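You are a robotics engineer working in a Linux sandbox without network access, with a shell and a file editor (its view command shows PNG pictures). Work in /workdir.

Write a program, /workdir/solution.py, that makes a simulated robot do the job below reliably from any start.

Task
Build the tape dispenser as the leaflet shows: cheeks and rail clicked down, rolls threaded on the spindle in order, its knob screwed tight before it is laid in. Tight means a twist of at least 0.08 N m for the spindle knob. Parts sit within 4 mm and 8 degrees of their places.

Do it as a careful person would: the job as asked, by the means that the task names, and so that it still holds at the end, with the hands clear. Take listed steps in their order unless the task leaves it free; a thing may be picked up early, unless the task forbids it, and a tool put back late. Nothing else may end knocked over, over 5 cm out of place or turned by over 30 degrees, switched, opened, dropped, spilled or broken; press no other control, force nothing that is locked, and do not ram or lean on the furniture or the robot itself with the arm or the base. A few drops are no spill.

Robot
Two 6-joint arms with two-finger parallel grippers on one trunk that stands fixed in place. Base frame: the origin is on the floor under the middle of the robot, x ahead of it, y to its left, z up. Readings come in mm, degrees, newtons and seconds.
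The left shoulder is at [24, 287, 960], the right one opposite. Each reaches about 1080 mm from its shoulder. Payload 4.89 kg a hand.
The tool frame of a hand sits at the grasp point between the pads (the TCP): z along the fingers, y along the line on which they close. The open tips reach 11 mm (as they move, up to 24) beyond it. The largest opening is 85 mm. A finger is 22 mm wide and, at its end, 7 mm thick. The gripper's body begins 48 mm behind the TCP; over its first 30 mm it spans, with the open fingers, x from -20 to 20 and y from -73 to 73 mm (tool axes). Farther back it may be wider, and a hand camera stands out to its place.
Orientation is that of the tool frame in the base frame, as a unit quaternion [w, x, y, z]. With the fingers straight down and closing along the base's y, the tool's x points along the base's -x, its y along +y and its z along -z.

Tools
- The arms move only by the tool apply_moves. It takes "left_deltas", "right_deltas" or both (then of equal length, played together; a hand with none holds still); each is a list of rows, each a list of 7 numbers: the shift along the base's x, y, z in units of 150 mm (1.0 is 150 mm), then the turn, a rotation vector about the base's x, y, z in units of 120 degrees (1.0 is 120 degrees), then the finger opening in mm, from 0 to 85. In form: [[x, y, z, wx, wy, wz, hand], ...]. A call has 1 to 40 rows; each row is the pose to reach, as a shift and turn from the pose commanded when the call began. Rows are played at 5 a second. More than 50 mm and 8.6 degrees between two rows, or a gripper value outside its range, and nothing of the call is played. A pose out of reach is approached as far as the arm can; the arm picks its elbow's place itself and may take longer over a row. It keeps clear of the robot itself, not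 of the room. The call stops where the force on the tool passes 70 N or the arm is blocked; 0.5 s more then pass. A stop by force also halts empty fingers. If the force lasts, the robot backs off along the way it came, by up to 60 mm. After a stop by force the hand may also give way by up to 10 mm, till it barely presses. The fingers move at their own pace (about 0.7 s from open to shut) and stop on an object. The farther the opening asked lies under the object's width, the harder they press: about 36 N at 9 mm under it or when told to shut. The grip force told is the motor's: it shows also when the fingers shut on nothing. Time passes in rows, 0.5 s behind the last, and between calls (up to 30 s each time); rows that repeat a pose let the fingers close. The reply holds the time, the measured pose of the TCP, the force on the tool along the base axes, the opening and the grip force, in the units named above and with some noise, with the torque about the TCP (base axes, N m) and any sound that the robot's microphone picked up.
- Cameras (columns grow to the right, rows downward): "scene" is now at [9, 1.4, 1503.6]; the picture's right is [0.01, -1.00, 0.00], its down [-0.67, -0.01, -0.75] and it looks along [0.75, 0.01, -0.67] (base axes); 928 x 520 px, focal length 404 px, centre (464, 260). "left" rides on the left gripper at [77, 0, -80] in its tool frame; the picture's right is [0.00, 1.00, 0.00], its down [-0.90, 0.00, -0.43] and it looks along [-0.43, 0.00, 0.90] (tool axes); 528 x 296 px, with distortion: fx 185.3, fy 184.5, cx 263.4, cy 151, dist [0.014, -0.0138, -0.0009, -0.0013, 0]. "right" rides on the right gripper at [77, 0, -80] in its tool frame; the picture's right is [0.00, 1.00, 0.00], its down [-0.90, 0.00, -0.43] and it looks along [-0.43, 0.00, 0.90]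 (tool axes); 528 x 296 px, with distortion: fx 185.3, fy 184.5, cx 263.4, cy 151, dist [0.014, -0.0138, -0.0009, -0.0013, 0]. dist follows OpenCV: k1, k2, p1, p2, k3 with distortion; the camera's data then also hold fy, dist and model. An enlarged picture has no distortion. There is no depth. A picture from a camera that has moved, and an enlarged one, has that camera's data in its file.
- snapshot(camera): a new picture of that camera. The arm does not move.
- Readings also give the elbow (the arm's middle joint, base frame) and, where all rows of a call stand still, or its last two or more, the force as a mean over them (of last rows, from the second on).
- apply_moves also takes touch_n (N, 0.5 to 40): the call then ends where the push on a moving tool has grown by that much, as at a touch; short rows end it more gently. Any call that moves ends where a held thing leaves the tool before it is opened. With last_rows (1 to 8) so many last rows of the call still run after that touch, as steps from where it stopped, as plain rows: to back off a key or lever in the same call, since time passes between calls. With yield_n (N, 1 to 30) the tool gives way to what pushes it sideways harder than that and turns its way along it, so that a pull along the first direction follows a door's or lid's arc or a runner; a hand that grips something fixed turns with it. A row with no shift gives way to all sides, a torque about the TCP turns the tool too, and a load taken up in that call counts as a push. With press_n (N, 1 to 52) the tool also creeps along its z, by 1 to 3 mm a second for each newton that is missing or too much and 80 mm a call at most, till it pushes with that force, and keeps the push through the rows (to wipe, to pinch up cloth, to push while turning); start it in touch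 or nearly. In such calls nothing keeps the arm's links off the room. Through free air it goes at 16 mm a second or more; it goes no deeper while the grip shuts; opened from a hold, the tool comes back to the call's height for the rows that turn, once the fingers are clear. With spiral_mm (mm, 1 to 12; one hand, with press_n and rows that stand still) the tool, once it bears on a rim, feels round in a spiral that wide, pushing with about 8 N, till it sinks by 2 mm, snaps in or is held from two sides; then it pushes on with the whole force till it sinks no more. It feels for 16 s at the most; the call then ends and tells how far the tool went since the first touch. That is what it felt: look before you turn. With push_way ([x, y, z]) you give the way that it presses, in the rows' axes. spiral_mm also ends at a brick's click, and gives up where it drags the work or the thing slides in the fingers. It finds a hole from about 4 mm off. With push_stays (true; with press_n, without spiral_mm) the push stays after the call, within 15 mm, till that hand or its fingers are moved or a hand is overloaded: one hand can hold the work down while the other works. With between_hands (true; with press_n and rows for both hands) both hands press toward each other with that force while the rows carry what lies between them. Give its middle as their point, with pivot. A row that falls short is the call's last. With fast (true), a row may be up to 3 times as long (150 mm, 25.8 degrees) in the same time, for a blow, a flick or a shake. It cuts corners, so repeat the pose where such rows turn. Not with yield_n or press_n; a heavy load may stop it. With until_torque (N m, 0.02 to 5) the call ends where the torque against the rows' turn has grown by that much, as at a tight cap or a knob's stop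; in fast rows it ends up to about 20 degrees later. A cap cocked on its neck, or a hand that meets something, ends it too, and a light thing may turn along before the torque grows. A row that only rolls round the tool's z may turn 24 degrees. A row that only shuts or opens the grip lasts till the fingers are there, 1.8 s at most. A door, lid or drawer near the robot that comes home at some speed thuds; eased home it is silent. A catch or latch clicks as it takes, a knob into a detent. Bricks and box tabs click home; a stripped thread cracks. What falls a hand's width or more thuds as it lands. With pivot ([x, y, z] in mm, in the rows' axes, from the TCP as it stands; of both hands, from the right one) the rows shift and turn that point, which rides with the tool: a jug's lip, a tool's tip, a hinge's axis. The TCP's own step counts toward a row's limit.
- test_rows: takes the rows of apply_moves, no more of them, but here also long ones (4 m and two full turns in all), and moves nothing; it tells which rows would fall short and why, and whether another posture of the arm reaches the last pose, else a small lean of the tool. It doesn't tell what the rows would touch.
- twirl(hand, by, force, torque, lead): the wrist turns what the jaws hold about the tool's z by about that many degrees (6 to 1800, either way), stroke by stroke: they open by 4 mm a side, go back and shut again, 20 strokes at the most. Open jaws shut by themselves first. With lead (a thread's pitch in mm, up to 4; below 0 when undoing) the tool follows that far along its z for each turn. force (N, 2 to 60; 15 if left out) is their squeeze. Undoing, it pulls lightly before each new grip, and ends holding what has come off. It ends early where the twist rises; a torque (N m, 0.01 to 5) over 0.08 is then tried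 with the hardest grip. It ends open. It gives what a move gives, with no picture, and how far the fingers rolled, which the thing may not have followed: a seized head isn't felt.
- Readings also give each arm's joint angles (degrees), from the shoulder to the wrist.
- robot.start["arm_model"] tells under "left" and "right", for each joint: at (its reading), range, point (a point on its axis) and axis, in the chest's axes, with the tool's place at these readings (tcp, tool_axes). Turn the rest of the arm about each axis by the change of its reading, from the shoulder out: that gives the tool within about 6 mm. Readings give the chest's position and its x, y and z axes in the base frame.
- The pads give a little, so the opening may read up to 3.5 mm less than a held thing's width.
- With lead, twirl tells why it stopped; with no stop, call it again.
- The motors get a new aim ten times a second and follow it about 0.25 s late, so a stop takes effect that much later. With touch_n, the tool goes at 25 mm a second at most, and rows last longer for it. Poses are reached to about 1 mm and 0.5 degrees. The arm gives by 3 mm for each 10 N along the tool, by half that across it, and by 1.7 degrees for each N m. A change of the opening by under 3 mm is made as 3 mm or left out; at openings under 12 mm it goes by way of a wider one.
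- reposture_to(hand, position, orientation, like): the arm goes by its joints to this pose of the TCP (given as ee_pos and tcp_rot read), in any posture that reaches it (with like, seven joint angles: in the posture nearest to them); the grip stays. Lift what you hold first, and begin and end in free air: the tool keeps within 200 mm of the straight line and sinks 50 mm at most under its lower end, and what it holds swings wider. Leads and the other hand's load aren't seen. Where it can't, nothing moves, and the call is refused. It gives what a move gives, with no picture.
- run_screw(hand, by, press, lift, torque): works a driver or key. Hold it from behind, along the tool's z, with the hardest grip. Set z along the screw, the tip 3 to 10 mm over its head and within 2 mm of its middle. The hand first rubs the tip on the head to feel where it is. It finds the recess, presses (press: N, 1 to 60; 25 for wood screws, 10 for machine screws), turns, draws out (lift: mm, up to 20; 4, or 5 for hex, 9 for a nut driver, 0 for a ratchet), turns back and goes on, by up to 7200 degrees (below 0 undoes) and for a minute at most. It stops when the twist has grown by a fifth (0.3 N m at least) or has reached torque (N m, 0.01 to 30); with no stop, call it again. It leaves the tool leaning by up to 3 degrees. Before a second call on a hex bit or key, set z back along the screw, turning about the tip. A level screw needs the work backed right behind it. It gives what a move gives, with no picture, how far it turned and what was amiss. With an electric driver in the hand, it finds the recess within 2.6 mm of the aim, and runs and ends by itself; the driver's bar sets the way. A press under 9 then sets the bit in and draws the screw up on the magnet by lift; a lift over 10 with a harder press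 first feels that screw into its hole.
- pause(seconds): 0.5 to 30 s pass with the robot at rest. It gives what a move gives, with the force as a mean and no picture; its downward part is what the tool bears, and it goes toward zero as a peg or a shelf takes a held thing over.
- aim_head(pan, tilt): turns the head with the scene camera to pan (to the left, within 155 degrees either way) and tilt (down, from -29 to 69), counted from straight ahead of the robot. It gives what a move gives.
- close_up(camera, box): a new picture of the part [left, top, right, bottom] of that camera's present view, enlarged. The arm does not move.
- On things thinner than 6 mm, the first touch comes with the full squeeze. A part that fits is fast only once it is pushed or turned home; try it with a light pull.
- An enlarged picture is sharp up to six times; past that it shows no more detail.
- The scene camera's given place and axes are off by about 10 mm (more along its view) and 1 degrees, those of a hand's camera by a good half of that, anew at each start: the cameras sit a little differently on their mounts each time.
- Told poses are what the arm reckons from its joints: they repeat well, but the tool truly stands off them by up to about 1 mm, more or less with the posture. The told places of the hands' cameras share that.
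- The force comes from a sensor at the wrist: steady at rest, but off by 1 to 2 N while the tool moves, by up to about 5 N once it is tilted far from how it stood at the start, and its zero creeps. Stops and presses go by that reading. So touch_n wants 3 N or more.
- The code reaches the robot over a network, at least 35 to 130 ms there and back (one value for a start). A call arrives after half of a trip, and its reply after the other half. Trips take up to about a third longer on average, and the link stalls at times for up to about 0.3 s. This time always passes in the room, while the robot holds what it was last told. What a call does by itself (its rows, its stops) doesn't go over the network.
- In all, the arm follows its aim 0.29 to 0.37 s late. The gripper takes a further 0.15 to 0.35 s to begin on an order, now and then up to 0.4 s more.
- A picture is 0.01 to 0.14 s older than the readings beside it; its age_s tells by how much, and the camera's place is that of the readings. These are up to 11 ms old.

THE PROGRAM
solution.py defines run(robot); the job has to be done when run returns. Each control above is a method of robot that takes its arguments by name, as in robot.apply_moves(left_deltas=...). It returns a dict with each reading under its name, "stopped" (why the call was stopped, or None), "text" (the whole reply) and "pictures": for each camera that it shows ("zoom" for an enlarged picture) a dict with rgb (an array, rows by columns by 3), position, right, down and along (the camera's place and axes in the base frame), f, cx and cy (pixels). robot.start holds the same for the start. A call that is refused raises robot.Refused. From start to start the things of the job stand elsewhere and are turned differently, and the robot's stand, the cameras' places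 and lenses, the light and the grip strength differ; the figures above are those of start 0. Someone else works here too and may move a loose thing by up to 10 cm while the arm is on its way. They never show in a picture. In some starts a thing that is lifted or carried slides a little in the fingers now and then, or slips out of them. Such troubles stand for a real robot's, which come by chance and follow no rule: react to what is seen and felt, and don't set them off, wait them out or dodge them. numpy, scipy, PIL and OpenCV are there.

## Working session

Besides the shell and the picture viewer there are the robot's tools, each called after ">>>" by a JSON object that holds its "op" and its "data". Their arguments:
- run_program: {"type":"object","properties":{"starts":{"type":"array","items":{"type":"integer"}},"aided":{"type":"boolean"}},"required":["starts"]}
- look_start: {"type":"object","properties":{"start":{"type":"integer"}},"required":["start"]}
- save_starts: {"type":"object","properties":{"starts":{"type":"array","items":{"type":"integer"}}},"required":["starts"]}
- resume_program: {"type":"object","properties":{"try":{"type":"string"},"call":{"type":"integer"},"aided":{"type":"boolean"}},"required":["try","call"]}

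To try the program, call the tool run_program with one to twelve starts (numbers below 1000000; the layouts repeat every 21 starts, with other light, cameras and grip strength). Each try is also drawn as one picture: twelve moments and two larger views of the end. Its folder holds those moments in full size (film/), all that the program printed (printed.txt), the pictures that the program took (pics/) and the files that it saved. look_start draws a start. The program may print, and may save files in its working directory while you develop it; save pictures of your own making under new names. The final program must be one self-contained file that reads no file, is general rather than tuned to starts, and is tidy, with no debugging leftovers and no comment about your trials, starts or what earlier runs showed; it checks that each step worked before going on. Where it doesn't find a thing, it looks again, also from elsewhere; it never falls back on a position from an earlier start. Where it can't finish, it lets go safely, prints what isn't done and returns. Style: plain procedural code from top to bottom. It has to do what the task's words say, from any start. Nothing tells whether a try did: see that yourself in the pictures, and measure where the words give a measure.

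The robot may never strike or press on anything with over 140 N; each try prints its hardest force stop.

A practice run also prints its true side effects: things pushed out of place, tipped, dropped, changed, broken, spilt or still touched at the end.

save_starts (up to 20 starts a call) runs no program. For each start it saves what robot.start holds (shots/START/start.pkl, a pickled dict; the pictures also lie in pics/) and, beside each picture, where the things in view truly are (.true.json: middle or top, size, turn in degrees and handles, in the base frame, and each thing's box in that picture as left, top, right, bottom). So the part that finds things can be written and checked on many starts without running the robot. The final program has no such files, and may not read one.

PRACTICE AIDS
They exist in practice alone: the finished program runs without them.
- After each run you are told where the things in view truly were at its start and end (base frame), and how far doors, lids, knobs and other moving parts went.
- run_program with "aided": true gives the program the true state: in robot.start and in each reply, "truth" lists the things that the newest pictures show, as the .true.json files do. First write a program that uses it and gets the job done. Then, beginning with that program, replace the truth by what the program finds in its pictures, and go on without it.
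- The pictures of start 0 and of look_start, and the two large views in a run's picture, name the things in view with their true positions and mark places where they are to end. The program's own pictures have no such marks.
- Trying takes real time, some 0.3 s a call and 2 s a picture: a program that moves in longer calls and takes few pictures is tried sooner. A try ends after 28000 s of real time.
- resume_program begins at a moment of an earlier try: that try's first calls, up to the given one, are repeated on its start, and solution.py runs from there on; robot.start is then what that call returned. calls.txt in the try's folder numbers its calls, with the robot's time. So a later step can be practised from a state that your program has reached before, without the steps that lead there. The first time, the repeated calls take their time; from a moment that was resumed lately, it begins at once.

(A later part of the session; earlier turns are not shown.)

```bash
cd /workdir; cat src/10_head.py src/20_shapes.py src/30_arm.py
```

```text
"""Builds the tape dispenser: cheeks, rail, rolls, knob, then the spindle is laid in.

Lengths are in mm and angles in degrees. A pose is a 4 x 4 matrix in the robot's base frame.
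`job` holds all that is known: the last readings, where things lie and what the hands hold.
"""
from functools import lru_cache
from itertools import product
from types import SimpleNamespace

import cv2
import numpy as np
from scipy import ndimage
from scipy.optimize import least_squares, linear_sum_assignment
from scipy.spatial.distance import cdist
from scipy.spatial.transform import Rotation

HANDS = ("left", "right")
OTHER = {"left": "right", "right": "left"}
X, Y, Z = np.eye(3)


class Setback(Exception):
    """A step did not work out; the text says why."""


def supposing(job, **changes):
    """The job as it would be with some items of its tables changed; None takes a thing off the table."""
    trial = SimpleNamespace(**{key: {**value, **changes[key]} if key in changes else value
                               for key, value in vars(job).items()})
    trial.things = {name: pose for name, pose in trial.things.items() if pose is not None}
    return trial


def without(job, names):
    return supposing(job, things=dict.fromkeys(names))


def waver(job, count=None):
    """Added to the worth of choices after a setback, so that the same thing isn't tried over and over."""
    return job.chance.uniform(0, 0.3 * min(job.setbacks, 2), count)


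# ---------------------------------------------------------------- poses

def unit(vectors):
    vectors = np.asarray(vectors, float)
    return vectors / np.maximum(np.linalg.norm(vectors, axis=-1, keepdims=True), 1e-9)


def shift(x=0.0, y=0.0, z=0.0):
    pose = np.eye(4)
    pose[:3, 3] = x, y, z
    return pose


def turn(axis, degrees=1.0):
    pose = np.eye(4)
    pose[:3, :3] = cv2.Rodrigues(np.radians(degrees) * np.asarray(axis, float))[0]
    return pose


def nudge(six):
    """The pose for three shifts and a rotation vector."""
    return shift(*six[:3]) @ turn(six[3:])


def backed(tools, distance):
    return tools @ shift(z=-distance)


def raised(poses, height):
    return shift(z=height) @ poses


def inverse(pose):
    return np.linalg.inv(pose)


def place(pose, points):
    """Points carried by a pose, or by each of many poses."""
    turned = np.asarray(points, float) @ np.swapaxes(pose[..., :3, :3], -1, -2)
    return turned + (pose[..., None, :3, 3] if pose.ndim > 2 else pose[:3, 3])


def step_between(start, end):
    """Shift and rotation vector, along the base axes, that lead from one pose to another."""
    rotation = Rotation.from_matrix(end[..., :3, :3] @ np.swapaxes(start[..., :3, :3], -1, -2))
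    return end[..., :3, 3] - start[..., :3, 3], rotation.as_rotvec(degrees=True)


def apart(start, end):
    """Distance and angle between two poses."""
    return [np.linalg.norm(step, axis=-1) for step in step_between(start, end)]


def straight(start, end, spacing=5.0):
    """Poses on the straight way from one pose to another."""
    move, spin = step_between(start, end)
    count = int(max(np.linalg.norm(move), 3 * np.linalg.norm(spin)) / spacing) + 2
    shares = np.linspace(0, 1, count)[:, None]
    poses = np.tile(start, (count, 1, 1))
    poses[:, :3, :3] = Rotation.from_rotvec(shares * spin, degrees=True).as_matrix() @ start[:3, :3]
    poses[:, :3, 3] += shares * move
    return poses


# ---------------------------------------------------------------- shapes

def prism(outline, low, high, frame=np.eye(4), plain=False):
    """An outline in x and y, drawn out along z. A plain solid lacks the thing's own colour."""
    outline = np.array(outline, float)
    return SimpleNamespace(outline=outline, round=False, frame=frame, plain=plain,
                           low=np.append(outline.min(0), low), high=np.append(outline.max(0), high))


def block(xs, ys, zs, frame=np.eye(4), plain=False):
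    return prism([(xs[0], ys[0]), (xs[1], ys[0]), (xs[1], ys[1]), (xs[0], ys[1])], *zs, frame, plain)


def lathe(outline, frame=np.eye(4), plain=False):
    """An outline of (radius, height) points, turned round z."""
    outline = np.array(outline, float)
    radius, top = outline.max(0)
    return SimpleNamespace(outline=outline, round=True, frame=frame, plain=plain,
                           low=np.array([-radius, -radius, outline[:, 1].min()]),
                           high=np.array([radius, radius, top]))


ROLLS = ["roll pink", "roll orange", "roll yellow", "roll green", "roll teal", "roll purple"]
CHEEKS = ["cheek one", "cheek two"]
LEAFLETS = ["leaflet one", "leaflet two"]
PARTS = ["base", "spindle", *CHEEKS, "rail", "knob", *ROLLS]
TABLE_HEIGHT = 740.0
BASE_TOP = 20.5
PEG_HEIGHT = 10.5
PEGS = [(-59.25, -6), (-59.25, 26), (59.25, -6), (59.25, 26), (-30, -33), (30, -33)]
SEATS = {"cheek": [shift(x, 10, BASE_TOP) @ turn(Z, 90) for x in (-59.25, 59.25)],
         "rail": [shift(0, -33, BASE_TOP)]}
ROLL_HEIGHT = 15.0
FLANGE_TOP = 33.0
BARREL_TOP = 125.5
STUD_TOP = 138.0
CRADLE = shift(-79.25, 10, BASE_TOP + 36) @ turn(Y, 90)
LEAN = turn(Y, 28) @ turn(Z, -90) @ turn(X, 90)
CHEEK_SIDE = [(27, 0), (27, 30), (17, 52), (9.5, 52), (6.5, 47.3), (6.5, 30)]
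SPINDLE_FOOT = [(0, 0), (18, 0), (18, 11), (5.8, 11), (5.8, 29), (19, 29), (19, FLANGE_TOP)]
KNOB_OUTLINE = [(0, 0), (19, 0), (19, 4), (5.8, 4), (5.8, 22), (18.2, 22), (18.2, 32), (0, 33)]
SHAPES = {
    "table": [block((-300, 300), (-600, 600), (-30, 0))],
    "wall": [block((300, 400), (-1500, 1500), (-100, 1500))],
    "leaflet": [block((-210, 210), (0, 297), (-2, 0), LEAN), block((0, 190), (-210, 210), (0, 2))],
    "base": [block((-95, 95), (-45, 45), (4, BASE_TOP)), block((-92, 92), (-42, 42), (0, 4), plain=True)]
    + [lathe([(0, 0), (2.9, 0), (2.9, PEG_HEIGHT), (0, PEG_HEIGHT)], shift(*peg, BASE_TOP), True) for peg in PEGS],
    "cheek": [prism(CHEEK_SIDE + [(-x, z) for x, z in CHEEK_SIDE[::-1]], -7, 7, turn(X, 90))],
    "rail": [block((-45, 45), (-7, 7), (0, 24))],
    "roll": [lathe([(inner, 0), (outer, 0), (outer, ROLL_HEIGHT), (inner, ROLL_HEIGHT)], plain=inner < 15)
             for inner, outer in ((14.8, 16.2), (16.2, 22))],
    "spindle": [lathe(SPINDLE_FOOT + [(14.1, FLANGE_TOP), (14.1, 122.3), (12, BARREL_TOP), (0, BARREL_TOP)]),
                lathe([(0, BARREL_TOP), (2.8, BARREL_TOP), (2.8, STUD_TOP - 1), (0, STUD_TOP)], plain=True)],
    "knob": [lathe(KNOB_OUTLINE)],
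}
STANDING, LYING, ON_END, UPENDED = np.eye(4), turn(X, 90), turn(Y, 90), turn(X, 180)
# the ways in which a thing can rest, each with the turn about the upright after which it looks the same
RESTS = {"base": [(STANDING, 360)],
         "cheek": [(LYING, 360), (STANDING, 180), (UPENDED, 180), (ON_END, 360)],
         "rail": [(LYING, 180), (STANDING, 180), (ON_END, 180)],
         "roll": [(STANDING, 1), (LYING, 180)],
         "spindle": [(STANDING, 1), (LYING, 360)],
         "knob": [(STANDING, 1), (LYING, 360), (UPENDED, 1)]}


def kind_of(name):
    """Things are named by their kind and, if there are several, a second word: "roll pink"."""
    return name.split()[0]


def outline_distance(outline, points, on_axis):
    """Signed distance from flat points to a closed outline; a side on the turning axis is no surface."""
    start, side = outline, np.roll(outline, -1, 0) - outline
    dx, dy = points[:, :1] - start[:, 0], points[:, 1:] - start[:, 1]
    share = np.clip((dx * side[:, 0] + dy * side[:, 1]) / (side ** 2).sum(1), 0, 1)
    distance = np.hypot(dx - share * side[:, 0], dy - share * side[:, 1])
    if on_axis:
        distance = distance[:, (start[:, 0] > 0) | (side[:, 0] != 0)]
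    crossed = ((dy >= 0) != (dy >= side[:, 1])) & ((dx * side[:, 1] - dy * side[:, 0]) * side[:, 1] < 0)
    return np.where(crossed.sum(1) % 2, -1, 1) * distance.min(1)


def distance_to(kind, pose, points, exact_within=30.0):
    """Signed distance from points to a thing; farther off, its solids' boxes stand in for it."""
    nearest = np.full(len(points), np.inf)
    for solid in SHAPES[kind]:
        local = place(inverse(pose @ solid.frame), points)
        beyond = np.maximum(solid.low - local, local - solid.high)
        distance = np.sqrt((np.maximum(beyond, 0) ** 2).sum(1))
        close = distance < exact_within
        if solid.round:
            flat = np.column_stack([np.hypot(*local[close, :2].T), local[close, 2]])
            distance[close] = outline_distance(solid.outline, flat, True)
        else:
            across, along = outline_distance(solid.outline, local[close, :2], False), beyond[close, 2]
            distance[close] = (np.hypot(np.maximum(across, 0), np.maximum(along, 0))
                               + np.minimum(np.maximum(across, along), 0))
        nearest = np.minimum(nearest, distance)
    return nearest


def along_line(start, end, spacing):
    count = max(1, round(np.linalg.norm(np.subtract(end, start)) / spacing))
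    return np.array(start) + np.outer((np.arange(count) + 0.5) / count, np.subtract(end, start))


def ring(radius, height, spacing):
    angles = np.linspace(0, 2 * np.pi, max(6, round(2 * np.pi * radius / spacing)), endpoint=False)
    return np.column_stack([radius * np.cos(angles), radius * np.sin(angles), np.full(len(angles), height)])


@lru_cache(None)
def skin(kind, spacing):
    """Points all over a thing's surface, and which of them have the thing's own colour."""
    points, coloured = [], []
    for solid in SHAPES[kind]:
        sides = zip(solid.outline, np.roll(solid.outline, -1, 0))
        rim = np.vstack([solid.outline] + [along_line(start, end, spacing) for start, end in sides])
        if solid.round:
            local = np.vstack([ring(radius, height, spacing) for radius, height in rim if radius > 0])
        else:
            xs, ys, zs = [np.linspace(low, high, int((high - low) / spacing) + 2)
                          for low, high in zip(solid.low, solid.high)]
            face = np.array(list(product(xs, ys)))
            face = face[outline_distance(solid.outline, face, False) < 0]
            local = np.array([(*p, z) for z in zs for p in rim] + [(*p, z) for z in zs[[0, -1]] for p in face])
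        points.append(place(solid.frame, local))
        coloured.append(np.full(len(local), not solid.plain))
    return np.vstack(points), np.concatenate(coloured)


@lru_cache(None)
def bounds_of(kind):
    """The lowest and the highest corner of the box round a thing."""
    corners = np.vstack([place(solid.frame, list(product(*zip(solid.low, solid.high)))) for solid in SHAPES[kind]])
    return np.array([corners.min(0), corners.max(0)])


def middle_of(kind):
    return bounds_of(kind).mean(0)


def lowest_of(kind, pose):
    return place(pose, skin(kind, 5.0)[0])[:, 2].min()
# ---------------------------------------------------------------- the arms and what they could hit

SHOULDER = np.array([60.0, 420.0, 960.0])
MIRROR = {"left": np.eye(4), "right": np.diag([1.0, -1.0, 1.0, 1.0])}
JOINT_LOW = np.array([-165, -90, 14, -60, 22, -170])
JOINT_HIGH = np.array([165, 107, 158, 267, 158, 170])
PARKED = np.array([-8.0, -22.0, 112.0, 90.0, 90.0, -8.0])
HAND_CAMERA = shift(77, 0, -80) @ turn(Y, -25.5) @ turn(Z, 90)
WORKING_WIDTH = 760.0
CLUTTER_CORNER = np.array([-400.0, -700.0, 0.0])
CLUTTER_CELL = 8.0


def arm_at(hand, joints):
    """For rows of six joint angles: the tool's poses, and the middles and radii of balls that fill the links."""
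    pan, lift, bend, pitch, yaw, roll = np.radians(np.atleast_2d(joints)).T[..., None]
    out = np.cos(pan) * X - np.sin(pan) * Y
    side = np.sin(pan) * X + np.cos(pan) * Y
    shoulder = SHOULDER - 138 * side
    elbow = shoulder + 425 * (np.sin(lift) * out + np.cos(lift) * Z)
    wrist = elbow + 131 * side + 392 * (np.sin(lift + bend) * out + np.cos(lift + bend) * Z)
    link = np.cos(lift + bend - pitch) * out - np.sin(lift + bend - pitch) * Z
    z = np.sin(yaw) * np.cross(side, link) - np.cos(yaw) * side
    x = np.sin(roll) * np.cross(z, link) - np.cos(roll) * link
    bent, flange = wrist - 127 * side, wrist - 127 * side + 100 * link
    tools = np.tile(np.eye(4), (len(z), 1, 1))
    tools[:, :3] = np.stack([x, np.cross(z, x), z, flange + 242 * z], -1)
    limbs = [(shoulder, elbow, 6, 75), (elbow + 131 * side, wrist, 8, 54), (wrist + 22 * side, bent, 4, 54),
             (bent - 22 * link, flange, 3, 54), (flange - 22 * z, flange + 40 * z, 2, 54)]
    middles = np.concatenate([np.linspace(start, end, count, axis=1) for start, end, count, _ in limbs], 1)
    radii = np.concatenate([np.full(count, radius) for _, _, count, radius in limbs])
    return MIRROR[hand] @ tools @ MIRROR[hand], middles @ MIRROR[hand][:3, :3], radii


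def joints_for(hand, tools):
    """Joint angles for tool poses, elbow up and wrist unflipped; not-a-number where out of reach."""
    tools = MIRROR[hand] @ np.reshape(tools, (-1, 4, 4)) @ MIRROR[hand]
    x, z = tools[:, :3, 0], tools[:, :3, 2]
    flange = tools[:, :3, 3] - 242 * z - SHOULDER
    with np.errstate(invalid="ignore"):
        pan = -np.arctan2(flange[:, 1], flange[:, 0]) - np.arcsin(134 / np.hypot(flange[:, 0], flange[:, 1]))
        out = np.outer(np.cos(pan), X) - np.outer(np.sin(pan), Y)
        side = np.cross(Z, out)
        link = unit(np.cross(z, side))
        wrist = flange - 100 * link
        ahead, height = (wrist * out).sum(1), wrist[:, 2]
        bend = np.arccos((ahead ** 2 + height ** 2 - 425 ** 2 - 392 ** 2) / (2 * 425 * 392))
        lift = np.arctan2(ahead, height) - np.arctan2(392 * np.sin(bend), 425 + 392 * np.cos(bend))
        pitch = (lift + bend + np.arctan2(link[:, 2], (link * out).sum(1)) + 1.35) % (2 * np.pi) - 1.35
        yaw = np.arccos(-(z * side).sum(1))
        roll = np.arctan2((x * np.cross(z, link)).sum(1), -(x * link).sum(1))
    return np.degrees(np.column_stack([pan, lift, bend, pitch, yaw, roll]))


def joint_room(joints):
    """How far the nearest joint is from its limit; below zero where a pose is out of reach."""
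    return np.nan_to_num(np.minimum(joints - JOINT_LOW, JOINT_HIGH - joints).min(-1), nan=-99.0)


def tip_reach(opening):
    """How far the fingertips stand beyond the tool's grasp point."""
    return np.sqrt(57 ** 2 - (opening / 2 - 5.5) ** 2) - 32.4


@lru_cache(None)
def gripper_balls(opening):
    """Rows of x, y, z and radius in the tool's frame; the first 30 fill the pads."""
    tip, half = tip_reach(opening), opening / 2
    swing = np.radians(46 * (1 - opening / 85) - 7)
    knuckle = (30.6 + 31.7 * np.cos(swing), -83.5 + 31.7 * np.sin(swing))
    chain = [(30.6, -83.5), knuckle, (half + 25.7, tip - 51), (half + 9, tip - 30)]
    outer = np.vstack([np.linspace(start, end, 4)[:3] for start, end in zip(chain, chain[1:])])
    inner = np.linspace((17, -70), (half + 9, tip - 45), 3)
    pads = [(x, half + 3.5, tip - back, 3.5) for x in (-7.5, 0, 7.5) for back in (3.5, 10, 17, 24, 31)]
    rest = [(x, half + 6.8, tip - back, 6.8) for x in (-5, 5) for back in (13, 22, 31)]
    rest += [(x, y, z, 9.5) for x in (-6, 6) for y, z in outer] + [(x, y, z, 9.5) for x in (-11, 11) for y, z in inner]
    rest += [(0, 15, -69, 21)]
    body = [(*point, 21) for point in ring(22, -94, 18)] + [(0, 0, z, 45) for z in (-115, -145, -175)]
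    body += [(-42, 0, -92, 19), (-42, 0, -110, 19), (55, 0, -100, 21), (78, 0, -97, 24)]
    pads, rest = np.array(pads), np.array(rest)
    return np.vstack([pads, pads * [1, -1, 1, 1], rest, rest * [1, -1, 1, 1], body])


def robot_balls(hand, tools, opening, load=None):
    """Middles and radii of balls that fill an arm, its gripper and its load, for each tool pose."""
    balls = gripper_balls(round(opening))
    if load:
        points = place(load.grip, skin(kind_of(load.name), 9.0)[0])
        balls = np.vstack([balls, np.column_stack([points, np.zeros(len(points))])])
    _, links, radii = arm_at(hand, np.nan_to_num(joints_for(hand, tools)))
    middles = np.concatenate([place(np.reshape(tools, (-1, 4, 4)), balls[:, :3]), links], 1)
    return middles, np.concatenate([balls[:, 3], radii])


def robot_now(job, hand):
    middles, radii = robot_balls(hand, job.tool[hand], job.opening[hand], job.load[hand])
    return middles[0], radii


def room_at(job, points, skip=()):
    """Distance from points to the nearest thing on the table, the table itself or the wall."""
    room = np.full(len(points), 200.0)
    spare = {"leaflet": -6 if job.cramped else 6, "wall": 30, "table": job.headroom}
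    for name, pose in job.things.items():
        kind = kind_of(name)
        if name in skip:
            continue
        near = slice(None)
        if kind not in ("table", "wall", "leaflet"):
            near = np.abs(points - pose[:3, 3]).max(1) < 260
        room[near] = np.minimum(room[near], distance_to(kind, pose, points[near]) - spare.get(kind, 0))
    if job.clutter is not None:
        cells = (place(inverse(job.things["table"]), points) - CLUTTER_CORNER) / CLUTTER_CELL
        room = np.minimum(room, ndimage.map_coordinates(job.clutter, cells.T, order=1, cval=200.0))
    return room


def clearance(job, hand, tools, opening, load=None, skip=(), alone=False):
    """For each tool pose, how far the arm and its load keep from all else; below zero if it can't be taken."""
    tools = np.reshape(tools, (-1, 4, 4))
    clear = np.full(len(tools), -99.0)
    reached = np.flatnonzero(joint_room(joints_for(hand, tools)) > 0)
    others, other_radii = robot_now(job, OTHER[hand])
    for batch in np.array_split(reached, len(reached) // 100 + 1) if len(reached) else []:
        middles, radii = robot_balls(hand, tools[batch], opening, load)
        points = middles.reshape(-1, 3)
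        room = np.minimum(room_at(job, points, skip), WORKING_WIDTH - np.abs(points[:, 1]))
        trunk = np.hypot(np.maximum(points[:, 0] - 60, 0), np.maximum(np.abs(points[:, 1]) - 60, 0)) - 90
        room = np.where(trunk < 100, np.minimum(room, trunk), room)
        if not alone:
            near = np.flatnonzero((cdist(points, others[::8]).min(1) < 260))
            room[near] = np.minimum(room[near], (cdist(points[near], others) - other_radii).min(1))
        clear[batch] = (room.reshape(len(batch), -1) - radii).min(1)
    return clear
```

```bash
cd /workdir; cat src/40_motion.py src/50_vision.py
```

```text
# ---------------------------------------------------------------- moving

def note(job, reply):
    """Keeps a reply's readings, and counts the clicks that are heard."""
    job.reply = reply
    job.clicks += any(sound in str(reply.get("heard")) for sound in ("snap", "click"))
    for hand in HANDS:
        w, x, y, z = reply[hand + "_tcp_rot"]
        job.tool[hand] = shift(*reply[hand + "_ee_pos"])
        job.tool[hand][:3, :3] = Rotation.from_quat([x, y, z, w]).as_matrix()
        job.opening[hand] = float(np.clip(reply[hand + "_finger_gap"], 0, 85))
    return reply


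def send(job, hand, tools, **options):
    """Plays tool poses as the rows of one call."""
    moves, spins = step_between(job.tool[hand], np.reshape(tools, (-1, 4, 4)))
    rows = np.column_stack([moves / 150, spins / 120, np.full(len(moves), job.asked[hand])])
    return note(job, job.robot.apply_moves(**{hand + "_deltas": rows.tolist()}, **options))


def paced(path, pace):
    """Poses along a path, at most `pace` mm from each other, closer together at both ends."""
    distances, angles = apart(path[:-1], path[1:])
    spent = np.append(0, np.cumsum(np.maximum(distances / pace, angles / min(7.5, pace / 3)) + 1e-6))
    ramp = min(2.0, spent[-1] / 2)
    times = np.linspace(0, spent[-1] + 2 * ramp, int(spent[-1] + 2 * ramp) + 2)[1:]
    eased = np.interp(times, [0, ramp, 2 * ramp, times[-1] - 2 * ramp + 1e-9, times[-1] - ramp, times[-1]],
                      [0, ramp / 4, ramp, spent[-1] - ramp, spent[-1] - ramp / 4, spent[-1]])
    poses = []
    for position in np.interp(eased, spent, np.arange(len(path))):
        index = min(int(position), len(path) - 2)
        move, spin = step_between(path[index], path[index + 1])
        pose = turn(spin, position - index) @ path[index]
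        pose[:3, 3] = path[index, :3, 3] + (position - index) * move
        poses.append(pose)
    return np.array(poses)


def follow(job, hand, path, pace=40.0, **options):
    """Moves along a path and checks that the tool got there."""
    poses = paced(path, pace)
    for batch in np.array_split(poses, len(poses) // 39 + 1):
        if send(job, hand, [*batch, batch[-1]], **options)["stopped"]:
            raise Setback(f"the {hand} arm was stopped: {job.reply['stopped']}")
    distance, angle = apart(job.tool[hand], path[-1])
    if distance > 6 or angle > 4:
        raise Setback(f"the {hand} arm fell short by {distance:.0f} mm and {angle:.0f} degrees")


def glide(job, hand, goal, pace=15.0):
    follow(job, hand, straight(job.tool[hand], goal), pace)


def set_fingers(job, hand, opening):
    job.asked[hand] = float(np.clip(opening, 0, 85))
    return send(job, hand, [job.tool[hand]] * 2)


def arc(hand, start, end, height):
    """A way that turns the wrist as its joints would, while the tool rises to a height and goes straight across."""
    first, last = joints_for(hand, np.array([start, end]))
    length = np.linalg.norm(end[:3, 3] - start[:3, 3])
    shares = np.linspace(0, 1, int(max(length / 14, np.abs(last - first).max() / 3)) + 2)[:, None]
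    across = arm_at(hand, first + shares * (last - first))[0]
    if height is not None:
        across[:, :3, 3] = start[:3, 3] + shares * (end[:3, 3] - start[:3, 3])
        across[:, 2, 3] = np.maximum(across[:, 2, 3], height)
    return np.concatenate([straight(start, across[0], 10), across[1:-1], straight(across[-1], end, 10)])


def passable(job, hand, path, margin, rise=0.15):
    """Whether a path keeps a margin from everything; near its ends it may keep as little as they do."""
    joints = joints_for(hand, path)
    if joint_room(joints).min() < -3 or np.abs(np.diff(joints, axis=0)).max() > 20:
        return False
    clear = clearance(job, hand, path, job.opening[hand], job.load[hand])
    gone = np.append(0, np.cumsum(apart(path[:-1], path[1:])[0]))
    wanted = np.minimum(clear[0] + rise * gone, clear[-1] + rise * (gone[-1] - gone)) - 1.5
    return bool(np.all(clear >= np.minimum(wanted, margin)))


def find_way(job, hand, goal):
    """A free path for the tool. A load is carried as low as it can be."""
    start, table = job.tool[hand], job.things["table"][2, 3]
    heights = [table + rise for rise in (0, 60, 90, 120, 160, 200, 250, 320)]
    ways = heights + [None] if job.load[hand] else [None] + heights
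    direct = [arc(hand, start, goal, height) for height in ways]
    for path in direct:
        if passable(job, hand, path, 14):
            return path
    chance = np.random.default_rng(0)
    halfway = joints_for(hand, np.array([start, goal])).mean(0)
    stops = arm_at(hand, halfway + chance.normal(0, [14, 14, 18, 30, 25, 50], (400, 6)))[0]
    stops = stops[clearance(job, hand, stops, job.opening[hand], job.load[hand]) > 25]
    detours = apart(start, stops)[0] + apart(goal, stops)[0]
    for stop in stops[np.argsort(detours)][:80:2]:
        for height in (None, table + 120):
            path = np.concatenate([arc(hand, start, stop, height), arc(hand, stop, goal, height)])
            if passable(job, hand, path, 10):
                return path
    for path in direct:
        if passable(job, hand, path, 6, 0.03):
            return path
    raise Setback(f"no free way for the {hand} arm")


def travel(job, hand, goal):
    follow(job, hand, find_way(job, hand, goal), 30.0 if job.load[hand] else 45.0)


def park(job, hand):
    """Takes an arm out of the head camera's way, swung outward where there is room for that."""
    goal, wide = arm_at(hand, [PARKED, PARKED + [-28, 8, -6, 2, 0, -28]])[0]
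    if clearance(job, hand, wide, 85)[0] > 95:
        goal = wide
    if apart(job.tool[hand], goal)[0] > 10:
        travel(job, hand, goal)


# ---------------------------------------------------------------- pictures

PICTURE_SIZE = {"scene": (928, 520), "left": (528, 296), "right": (528, 296)}
FLAT = np.eye(6)[:, [0, 1, 5]]
RISING = np.eye(6)[:, [2]]
FREE = np.eye(6)


def told_pose(picture):
    told = shift(*picture["position"])
    told[:3, :3] = Rotation.from_matrix(np.column_stack([picture[axis] for axis in ("right", "down", "along")])).as_matrix()
    return told


def whole_view(job, camera):
    """What a camera would see now: its pose and lens, and the robot and its loads in front of it."""
    lens = job.lenses[camera]
    arms = [robot_balls(hand, job.tool[hand], job.opening[hand]) for hand in HANDS]
    return SimpleNamespace(camera=camera, told=told_pose(lens) if camera == "scene" else job.tool[camera] @ HAND_CAMERA,
                           f=lens["f"], centre=np.array([lens["cx"], lens["cy"]]), size=np.array(PICTURE_SIZE[camera]),
                           balls=np.vstack([np.column_stack([middles[0], radii]) for middles, radii in arms]),
                           loads={load.name: job.tool[hand] @ load.grip for hand, load in job.load.items() if load})


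def as_view(job, camera, picture):
    view = whole_view(job, camera)
    view.told, view.f, view.centre = told_pose(picture), picture["f"], np.array([picture["cx"], picture["cy"]])
    view.rgb, view.maps = np.asarray(picture["rgb"], np.float32), {}
    view.size = np.array(view.rgb.shape[1::-1])
    return view


def eye_of(job, view):
    return view.told @ job.mounts[view.camera]


def project(view, eye, points):
    """Pixels and depths of points."""
    local = (points - eye[:3, 3]) @ eye[:3, :3]
    depth = np.maximum(local[..., 2], 1.0)
    return view.centre + view.f * local[..., :2] / depth[..., None], depth


def in_picture(view, pixels, border=2):
    return np.all((pixels > border) & (pixels < view.size - 1 - border), -1)


def sample(image, pixels):
    """An image's values at rows of pixels."""
    pixels = np.asarray(pixels, np.float32)
    return cv2.remap(image, pixels[..., 0], pixels[..., 1], cv2.INTER_LINEAR, borderMode=cv2.BORDER_REPLICATE)


def close_up(job, camera, points):
    """An enlarged picture that holds these points."""
    whole = whole_view(job, camera)
    size = whole.size
    pixels = np.clip(project(whole, eye_of(job, whole), points)[0], 0, size)
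    half = size / 2 * np.clip((np.ptp(pixels, axis=0) / size).max(), 1 / 6, 0.98)
    middle = np.clip((pixels.min(0) + pixels.max(0)) / 2, half + 1, size - half - 1)
    reply = job.robot.close_up(camera=camera, box=np.append(middle - half, middle + half).tolist())
    return as_view(job, camera, reply["pictures"]["zoom"])


def picture_of(job, camera, kind, pose, margin):
    points = place(pose, skin(kind, 9.0)[0])
    return close_up(job, camera, np.vstack([points + margin * way for way in (X, -X, Y, -Y)]))


# ---------------------------------------------------------------- fitting a shape to the edges in a picture

def edges_of(kind, pose, eye, spacing):
    """Points on a thing's edges and round outlines, with their directions, in the thing's frame."""
    points, ways = [], []
    for solid in SHAPES[kind]:
        sides = list(zip(solid.outline, np.roll(solid.outline, -1, 0)))
        if solid.round:
            x, y, _ = place(inverse(pose @ solid.frame), eye[:3, 3])
            rings = [ring(radius, height, spacing) for radius, height in solid.outline if radius > 0]
            pieces = [(circle, unit(np.cross(Z, circle))) for circle in rings]
            lines = []
            for ((radius, low), (upper, high)), sign in product(sides, (-1, 1)):
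                if 0 < radius == upper < np.hypot(x, y) and low < high:
                    angle = np.arctan2(y, x) + sign * np.arccos(radius / np.hypot(x, y))
                    lines.append([(radius * np.cos(angle), radius * np.sin(angle), z) for z in (low, high)])
        else:
            heights, pieces = (solid.low[2], solid.high[2]), []
            lines = [((*start, z), (*end, z)) for start, end in sides for z in heights]
            lines += [[(*corner, z) for z in heights] for corner in solid.outline]
        for start, end in lines:
            line = along_line(start, end, spacing)
            pieces.append((line, np.tile(unit(np.subtract(end, start)), (len(line), 1))))
        points += [place(solid.frame, piece) for piece, _ in pieces]
        ways += [way @ solid.frame[:3, :3].T for _, way in pieces]
    return np.vstack(points), np.vstack(ways)


def hidden_by(kind, pose, eye, points):
    """Which points a thing hides from the camera."""
    rays, hidden = unit(eye[:3, 3] - points), np.zeros(len(points), bool)
    for index, solid in enumerate(SHAPES[kind]):
        frame = inverse(pose @ solid.frame)
        starts, ways = place(frame, points), rays @ frame[:3, :3].T + 1e-9
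        bounds = np.sort([(solid.low - starts) / ways, (solid.high - starts) / ways], 0)
        enter, leave = np.maximum(bounds[0].max(1), 0.0), bounds[1].min(1)
        crossing = np.flatnonzero((leave > enter + 0.5) & ~hidden)
        lengths = np.linspace(enter[crossing], leave[crossing], 26, axis=1)[:, 1:-1, None]
        inner = (starts[crossing, None] + lengths * ways[crossing, None]).reshape(-1, 3)
        flat = np.column_stack([np.hypot(*inner[:, :2].T), inner[:, 2]]) if solid.round else inner[:, :2]
        hidden[crossing] = (outline_distance(solid.outline, flat, solid.round) < -0.03).reshape(-1, 24).any(1)
    return hidden


def behind_robot(view, eye, points):
    balls = view.balls[np.linalg.norm(view.balls[:, :3] - eye[:3, 3], axis=1) > view.balls[:, 3] + 12]
    rays, towards = points - eye[:3, 3], balls[:, :3] - eye[:3, 3]
    lengths = np.linalg.norm(rays, axis=1, keepdims=True)
    ahead = (rays / lengths) @ towards.T
    return np.any(((towards ** 2).sum(1) - ahead ** 2 < balls[:, 3] ** 2) & (ahead > 0) & (ahead < lengths), 1)


def in_sight(job, view, name, pose, points):
    """Which points of a thing show in a picture: not hidden by itself, by another thing or by the robot."""
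    eye = eye_of(job, view)
    seen = in_picture(view, project(view, eye, points)[0]) & ~behind_robot(view, eye, points)
    for other, at in {**job.things, **view.loads, name: pose}.items():
        if kind_of(other) not in ("table", "wall"):
            seen[seen] = ~hidden_by(kind_of(other), at, eye, points[seen])
    return seen


def smoothed(view, blur):
    key = ("smooth", round(blur, 1))
    if key not in view.maps:
        view.maps[key] = cv2.GaussianBlur(np.log(view.rgb + 40), (0, 0), key[1])
    return view.maps[key]


def edges_across(job, view, name, pose, reach):
    """For each model edge point in sight: the picture's edges on a line across it, up to `reach` mm either way."""
    kind, eye = kind_of(name), eye_of(job, view)
    local, ways = edges_of(kind, pose, eye, max(2.0, np.ptp(bounds_of(kind), axis=0).max() / 70))
    seen = in_sight(job, view, name, pose, place(pose, local))
    local, ways = local[seen], ways[seen] @ pose[:3, :3].T
    if len(local) < 12:
        return None
    points = place(pose, local)
    pixels, depth = project(view, eye, points)
    along = unit(project(view, eye, points + 0.1 * ways)[0] - pixels)
    normals, scale = along[:, ::-1] * [1, -1], view.f / depth
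    pitch = max(0.5, reach * np.median(scale) / 24)
    offsets = pitch * np.arange(-26, 27)
    image = smoothed(view, max(0.7, pitch, 0.12 * np.median(scale)))
    lines = pixels[:, None] + offsets[:, None] * normals[:, None]
    half = np.maximum(0.7 * scale, 1.5)[:, None, None] * along[:, None]
    colours = np.mean([sample(image, lines + share * half) for share in (-1, -0.5, 0, 0.5, 1)], 0)
    slope = np.linalg.norm(colours[:, 2:] - colours[:, :-2], axis=2)
    before, here, after = slope[:, :-2], slope[:, 1:-1], slope[:, 2:]
    fine = (before - after) / np.minimum(before - 2 * here + after, -1e-9) / 2
    usual = max(0.5 * np.median(slope.max(1)), 0.02)
    strength = np.where((here > before) & (here >= after), here ** 2 / (here ** 2 + usual ** 2), 0)
    return SimpleNamespace(view=view, local=local, pixels=pixels, normals=normals, scale=scale, strength=strength,
                           pitch=pitch, offsets=offsets[2:-2] + pitch * np.clip(fine, -0.5, 0.5))


def match(found, moved, width):
    """The offset of the picture's edge that lies nearest to each moved model point, and the trust in it."""
    width = np.maximum(width * found.scale, 0.9)[:, None]
    weights = found.strength * np.exp(-0.5 * ((found.offsets - moved[:, None]) / width) ** 2)
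    sharp = weights ** 2 + 1e-12
    return (sharp * found.offsets).sum(1) / sharp.sum(1), weights.max(1)


def likeliest_change(sightings, reach):
    """Of many small changes of a thing's pose, the one that brings most of its edges onto edges of the pictures."""
    rates = np.vstack([found.rates / found.scale[:, None] for found in sightings])
    trials = np.random.default_rng(0).uniform(-1, 1, (200 * rates.shape[1] ** 2, rates.shape[1]))
    trials[0] = 0
    changes = trials * np.minimum(0.55 * reach / np.sqrt(np.mean(rates ** 2, 0) + 1e-9), 2.5 * reach)
    scores = -0.015 * len(rates) * (trials ** 2).sum(1)
    for found in sightings:
        steps = np.arange(-27, 28)
        trusts = np.array([match(found, np.full(len(found.rates), step * found.pitch), reach / 6)[1] for step in steps])
        moved = np.clip(np.round(changes @ found.rates.T / found.pitch), -27, 27).astype(int) + 27
        scores += trusts[moved, np.arange(len(found.rates))].sum(1)
    return changes[scores.argmax()]


def fit(job, views, name, pose, reach, freedom=FLAT):
    """Moves a thing's model onto the pictures' edges. The columns of `freedom` are the shifts and turns
    about its middle, along the base axes, that it may make. Also tells what share of its edges were found."""
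    for reach in np.maximum([reach, reach / 2.5, reach / 6], 1.5):
        middle = place(pose, middle_of(kind_of(name)))
        sightings = [found for found in (edges_across(job, view, name, pose, reach) for view in views) if found]
        if not sightings:
            return SimpleNamespace(pose=pose, support=0.0, sightings=[])
        for found in sightings:
            eye, points = eye_of(job, found.view), place(pose, found.local)
            moves = [place(nudge(0.01 * way), points - middle) + middle for way in freedom.T]
            found.rates = np.column_stack([100 * ((project(found.view, eye, move)[0] - found.pixels)
                                                  * found.normals).sum(1) for move in moves])
        change = likeliest_change(sightings, reach)
        for width in np.geomspace(reach / 4, max(reach / 8, 0.3), 5):
            normal, pull = np.eye(len(change)) * 0.5 / reach ** 2, np.zeros(len(change))
            for found in sightings:
                found.aim, found.trust = match(found, found.rates @ change, width)
                weighted = found.rates.T * found.trust / (found.scale ** 2 + 4)
                normal, pull = normal + weighted @ found.rates, pull + weighted @ found.aim
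            change = np.linalg.solve(normal, pull)
        pose = shift(*middle) @ nudge(freedom @ change) @ shift(*-middle) @ pose
    support = np.concatenate([match(found, found.rates @ change, 0.4 * reach)[1] for found in sightings]).mean()
    return SimpleNamespace(pose=pose, support=support, sightings=sightings)
```

```bash
cd /workdir; cat src/55_search.py
```

```text
# ---------------------------------------------------------------- searching a picture for a thing

# hue, its spread and the least saturation
WOOD = (36, 11, 0.22)
ANY_COLOUR = (0, 180, 0.15)
TINTS = {"base": (17, 8, 0.3), "roll pink": (345, 20, 0.12), "roll orange": (26, 9, 0.25), "roll yellow": (49, 9, 0.2),
         "roll green": (112, 24, 0.15), "roll teal": (174, 20, 0.15), "roll purple": (282, 22, 0.15)}


def blocked_by_robot(job, view):
    if "robot" not in view.maps:
        mask = np.zeros(view.rgb.shape[:2], np.uint8)
        pixels, depths = project(view, eye_of(job, view), view.balls[:, :3])
        for pixel, depth, radius in zip(pixels, depths, view.balls[:, 3]):
            if depth > radius + 25:
                cv2.circle(mask, np.round(pixel).astype(int).tolist(), int(radius * view.f / depth + 1), 1, -1)
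        view.maps["robot"] = mask > 0
    return view.maps["robot"]


def edge_field(job, view, blur):
    """Per pixel, how surely an edge runs close by, as a vector at twice the angle of the edge's normal."""
    key = ("edges", round(blur))
    if key not in view.maps:
        blur = max(key[1], 1)
        fine = max(0.7, blur / 3)
        dy, dx = np.gradient(smoothed(view, fine), axis=(0, 1))
        tensor = np.dstack([(dx * dx - dy * dy).sum(2), (2 * dx * dy).sum(2), (dx * dx + dy * dy).sum(2)])
        tensor[blocked_by_robot(job, view)] = 0
        tensor = cv2.GaussianBlur(tensor, (0, 0), blur)
        view.maps[key] = tensor[..., :2] / (tensor[..., 2:] + 0.006 / (fine * blur))
    return view.maps[key]


def on_table(job, view, height=0.0):
    """Per pixel, where its ray meets the level of the table, in the table's frame."""
    eye = inverse(job.things["table"]) @ eye_of(job, view)
    rows, columns = np.indices(view.rgb.shape[:2], np.float32)
    rays = np.dstack([(columns - view.centre[0]) / view.f, (rows - view.centre[1]) / view.f, np.ones_like(rows)])
    rays = rays @ eye[:3, :3].T
    return eye[:3, 3] + rays * ((height - eye[2, 3]) / np.minimum(rays[..., 2:], -1e-3))


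def over_table(points, inset):
    """For points in the table's frame: whether they are that far within its edges."""
    return np.all(np.abs(points[..., :2]) < bounds_of("table")[1, :2] - inset, -1)


def colours(job, view):
    """Hue, saturation and brightness, with the bare table taken as white."""
    if "colours" not in view.maps:
        rgb = cv2.GaussianBlur(view.rgb, (0, 0), 1.0) + 4
        white = np.full(3, np.percentile(rgb, 90))
        if "table" in job.things:
            top = rgb[over_table(on_table(job, view), 20) & ~blocked_by_robot(job, view)][::7]
            if len(top) > 500:
                greyness = top.min(1) / top.max(1)
                white = np.median(top[greyness >= np.percentile(greyness, 60)], 0)
        view.maps["colours"] = cv2.split(cv2.cvtColor((rgb / white).astype(np.float32), cv2.COLOR_RGB2HSV))
    return view.maps["colours"]


def ramp(values, none, full):
    return np.clip((values - none) / (full - none), 0, 1)


def hue_gap(hue, other):
    return np.abs((hue - other + 180) % 360 - 180)


def likeness(job, view, name):
    """Per pixel, how well its colour suits a thing, from 0 to 1."""
    if name not in view.maps:
        hue, saturation, brightness = colours(job, view)
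        if kind_of(name) in ("table", "leaflet"):
            like = ramp(saturation, 0.4, 0.1) * ramp(brightness, 0.1, 0.25)
        elif name == "knob":
            like = ramp(brightness, 0.65, 0.3) * ramp(saturation, 0.5, 0.35)
        else:
            middle, spread, least = TINTS.get(name, WOOD)
            like = ramp(hue_gap(hue, middle), 2 * spread, spread) * ramp(saturation, least / 2.5, least)
        view.maps[name] = np.where(blocked_by_robot(job, view), 0.3, like).astype(np.float32)
    return view.maps[name]


def probes(kind, pose, eye):
    """Where to test a picture for a thing: points on its visible edges with their directions, points that
    show its colour, and points just beside its outline."""
    size = np.ptp(bounds_of(kind), axis=0).max()
    local, ways = edges_of(kind, pose, eye, max(6.0, size / 22))
    edges, ways = place(pose, local), ways @ pose[:3, :3].T
    seen = ~hidden_by(kind, pose, eye, edges)
    edges, ways = edges[seen], ways[seen]
    points, coloured = skin(kind, max(7.0, size // 12))
    inner = place(pose, np.random.default_rng(0).permutation(points[coloured])[:120])
    aside = max(5.0, size / 25) * unit(np.cross(ways, edges - eye[:3, 3]))
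    outer = np.vstack([edges + aside, edges - aside])
    outer = outer[~hidden_by(kind, pose, eye, outer + size * unit(outer - eye[:3, 3]))]
    return edges, ways, inner[~hidden_by(kind, pose, eye, inner)], outer


def rate_poses(job, view, name, rests, spots, grain):
    """Rates each resting pose at each spot by the edges and colours that the picture shows there."""
    kind, eye = kind_of(name), eye_of(job, view)
    size = np.ptp(bounds_of(kind), axis=0).max()
    field = edge_field(job, view, 0.6 * grain * view.f / np.median(project(view, eye, spots)[1]))
    like = likeness(job, view, name)
    ratings = np.zeros((len(spots), len(rests)))
    groups = np.unique(spots // max(150, size), axis=0, return_inverse=True)[1].ravel()
    for group, (index, rest) in product(range(groups.max() + 1), enumerate(rests)):
        centre = spots[groups == group].mean(0)
        moves = spots[groups == group, None] - centre
        edges, ways, inner, outer = probes(kind, shift(*centre) @ rest, eye)
        if min(len(edges), len(inner), len(outer)) == 0:
            continue
        edges, ahead, inner, outer = [project(view, eye, points + moves)[0]
                                      for points in (edges, edges + ways, inner, outer)]
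        dx, dy = np.moveaxis(unit(ahead - edges), -1, 0)
        agreement = (sample(field, edges) * np.stack([dy * dy - dx * dx, -2 * dx * dy], -1)).sum(-1)
        ratings[groups == group, index] = ((agreement * in_picture(view, edges)).mean(1)
                                           + 0.7 * (sample(like, inner) * in_picture(view, inner)).mean(1)
                                           - 0.7 * sample(like, outer).mean(1))
    return ratings


def colour_merit(job, view, name, pose):
    """How much more a thing's place shows its colour than the picture around it does."""
    kind, eye = kind_of(name), eye_of(job, view)
    shares = []
    for points in probes(kind, pose, eye)[2:]:
        points = points[in_sight(job, view, name, pose, points)]
        if len(points) < 8:
            return 0.0
        shares.append(sample(likeness(job, view, name), project(view, eye, points)[0][None]).mean())
    return max(shares[0] - 0.7 * shares[1], 0.0)


def appraise(job, view, name, pose, reach, freedom=FLAT):
    found = fit(job, [view], name, pose, reach, freedom)
    found.merit = found.support * colour_merit(job, view, name, found.pose)
    return found


def search(job, view, name, rests, spots, grain, count, freedom=FLAT):
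    """Fits a thing at the few best rated places; the best fit comes first."""
    finds = []
    ratings = rate_poses(job, view, name, rests, spots, grain) if len(spots) else np.zeros((1, 1))
    while len(finds) < count and ratings.max() > 0.25:
        spot, rest = np.unravel_index(ratings.argmax(), ratings.shape)
        finds.append(appraise(job, view, name, shift(*spots[spot]) @ rests[rest], 1.5 * grain, freedom))
        alike = apart(np.array(rests), rests[rest])[1] < 25
        ratings[np.ix_(np.linalg.norm(spots - spots[spot], axis=1) < 5 * grain, alike)] = 0
    return sorted(finds, key=lambda found: -found.merit)


def grid(xs, ys, step, height=0.0):
    xs, ys = np.meshgrid(np.arange(xs[0], xs[1] + 1, step), np.arange(ys[0], ys[1] + 1, step))
    return np.column_stack([xs.ravel(), ys.ravel(), np.full(xs.size, height)])


def settled(kind, way):
    """A thing turned a given way, resting on a level surface with its middle over the origin."""
    return shift(*-place(way, middle_of(kind))[:2], -lowest_of(kind, way)) @ way


def resting_poses(kind, toppled):
    """The poses in which a thing can rest: as it is handed out, or all others."""
    step = int(np.clip(800 / np.ptp(bounds_of(kind), axis=0).max(), 5, 15))
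    return [turn(Z, yaw) @ settled(kind, way) for way, span in (RESTS[kind][1:] if toppled else RESTS[kind][:1])
            for yaw in range(0, span, step)]


def askew_poses(kind):
    """Poses all round, for a thing that has come to rest on or against another one."""
    turns = Rotation.random(300 if SHAPES[kind][0].round else 1500, 0).as_rotvec(degrees=True)
    return [settled(kind, way) for way in map(turn, turns) if kind != "roll" or way[2, 2] > 0]


def covered(job, view, margin, but=()):
    """The pixels that known things cover, each grown by a margin; some solids may be left out."""
    eye, mask = eye_of(job, view), np.zeros(view.rgb.shape[:2], np.uint8)
    for name, pose in job.things.items():
        for solid in SHAPES[kind_of(name)] if name not in ("table", "wall") else []:
            corners = place(pose @ solid.frame, list(product(*zip(solid.low - margin, solid.high + margin))))
            pixels, depths = project(view, eye, corners)
            if depths.min() > 20 and not any(solid is other for other in but):
                cv2.fillConvexPoly(mask, cv2.convexHull(np.round(pixels).astype(np.int32)), 1)
    return mask > 0


def colour_at(job, view, like, spots, rise):
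    """How much of a colour shows round each spot, at some height; none for spots off the picture or the table."""
    pixels, depths = project(view, eye_of(job, view), spots + rise * Z)
    window = int(44 * view.f / np.median(depths)) | 1
    valid = in_picture(view, pixels) & over_table(place(inverse(job.things["table"]), spots), -35)
    return sample(cv2.blur(like, (window, window)), pixels[:, None])[:, 0] * valid


def likely_spots(job, view, name, spots, rise):
    """The spots that are not taken by another thing, and where a thing's colour shows."""
    spots = spots[colour_at(job, view, likeness(job, view, name), spots, rise) > 0.1]
    for other, pose in job.things.items():
        if other not in (name, "table", "wall"):
            spots = spots[distance_to(kind_of(other), pose, spots + 8 * Z) > 5]
    return spots


def stray_spots(job, view, name, spots):
    """The spots with the most of a thing's colour that no known thing accounts for."""
    like = likeness(job, view, name) * ~covered(job, view, 0, SHAPES["base"][:2]) * ~blocked_by_robot(job, view)
    amount = colour_at(job, view, like, spots, 15)
    return spots[np.argsort(-amount)[:min(np.sum(amount > 0.08), 250)]]
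```

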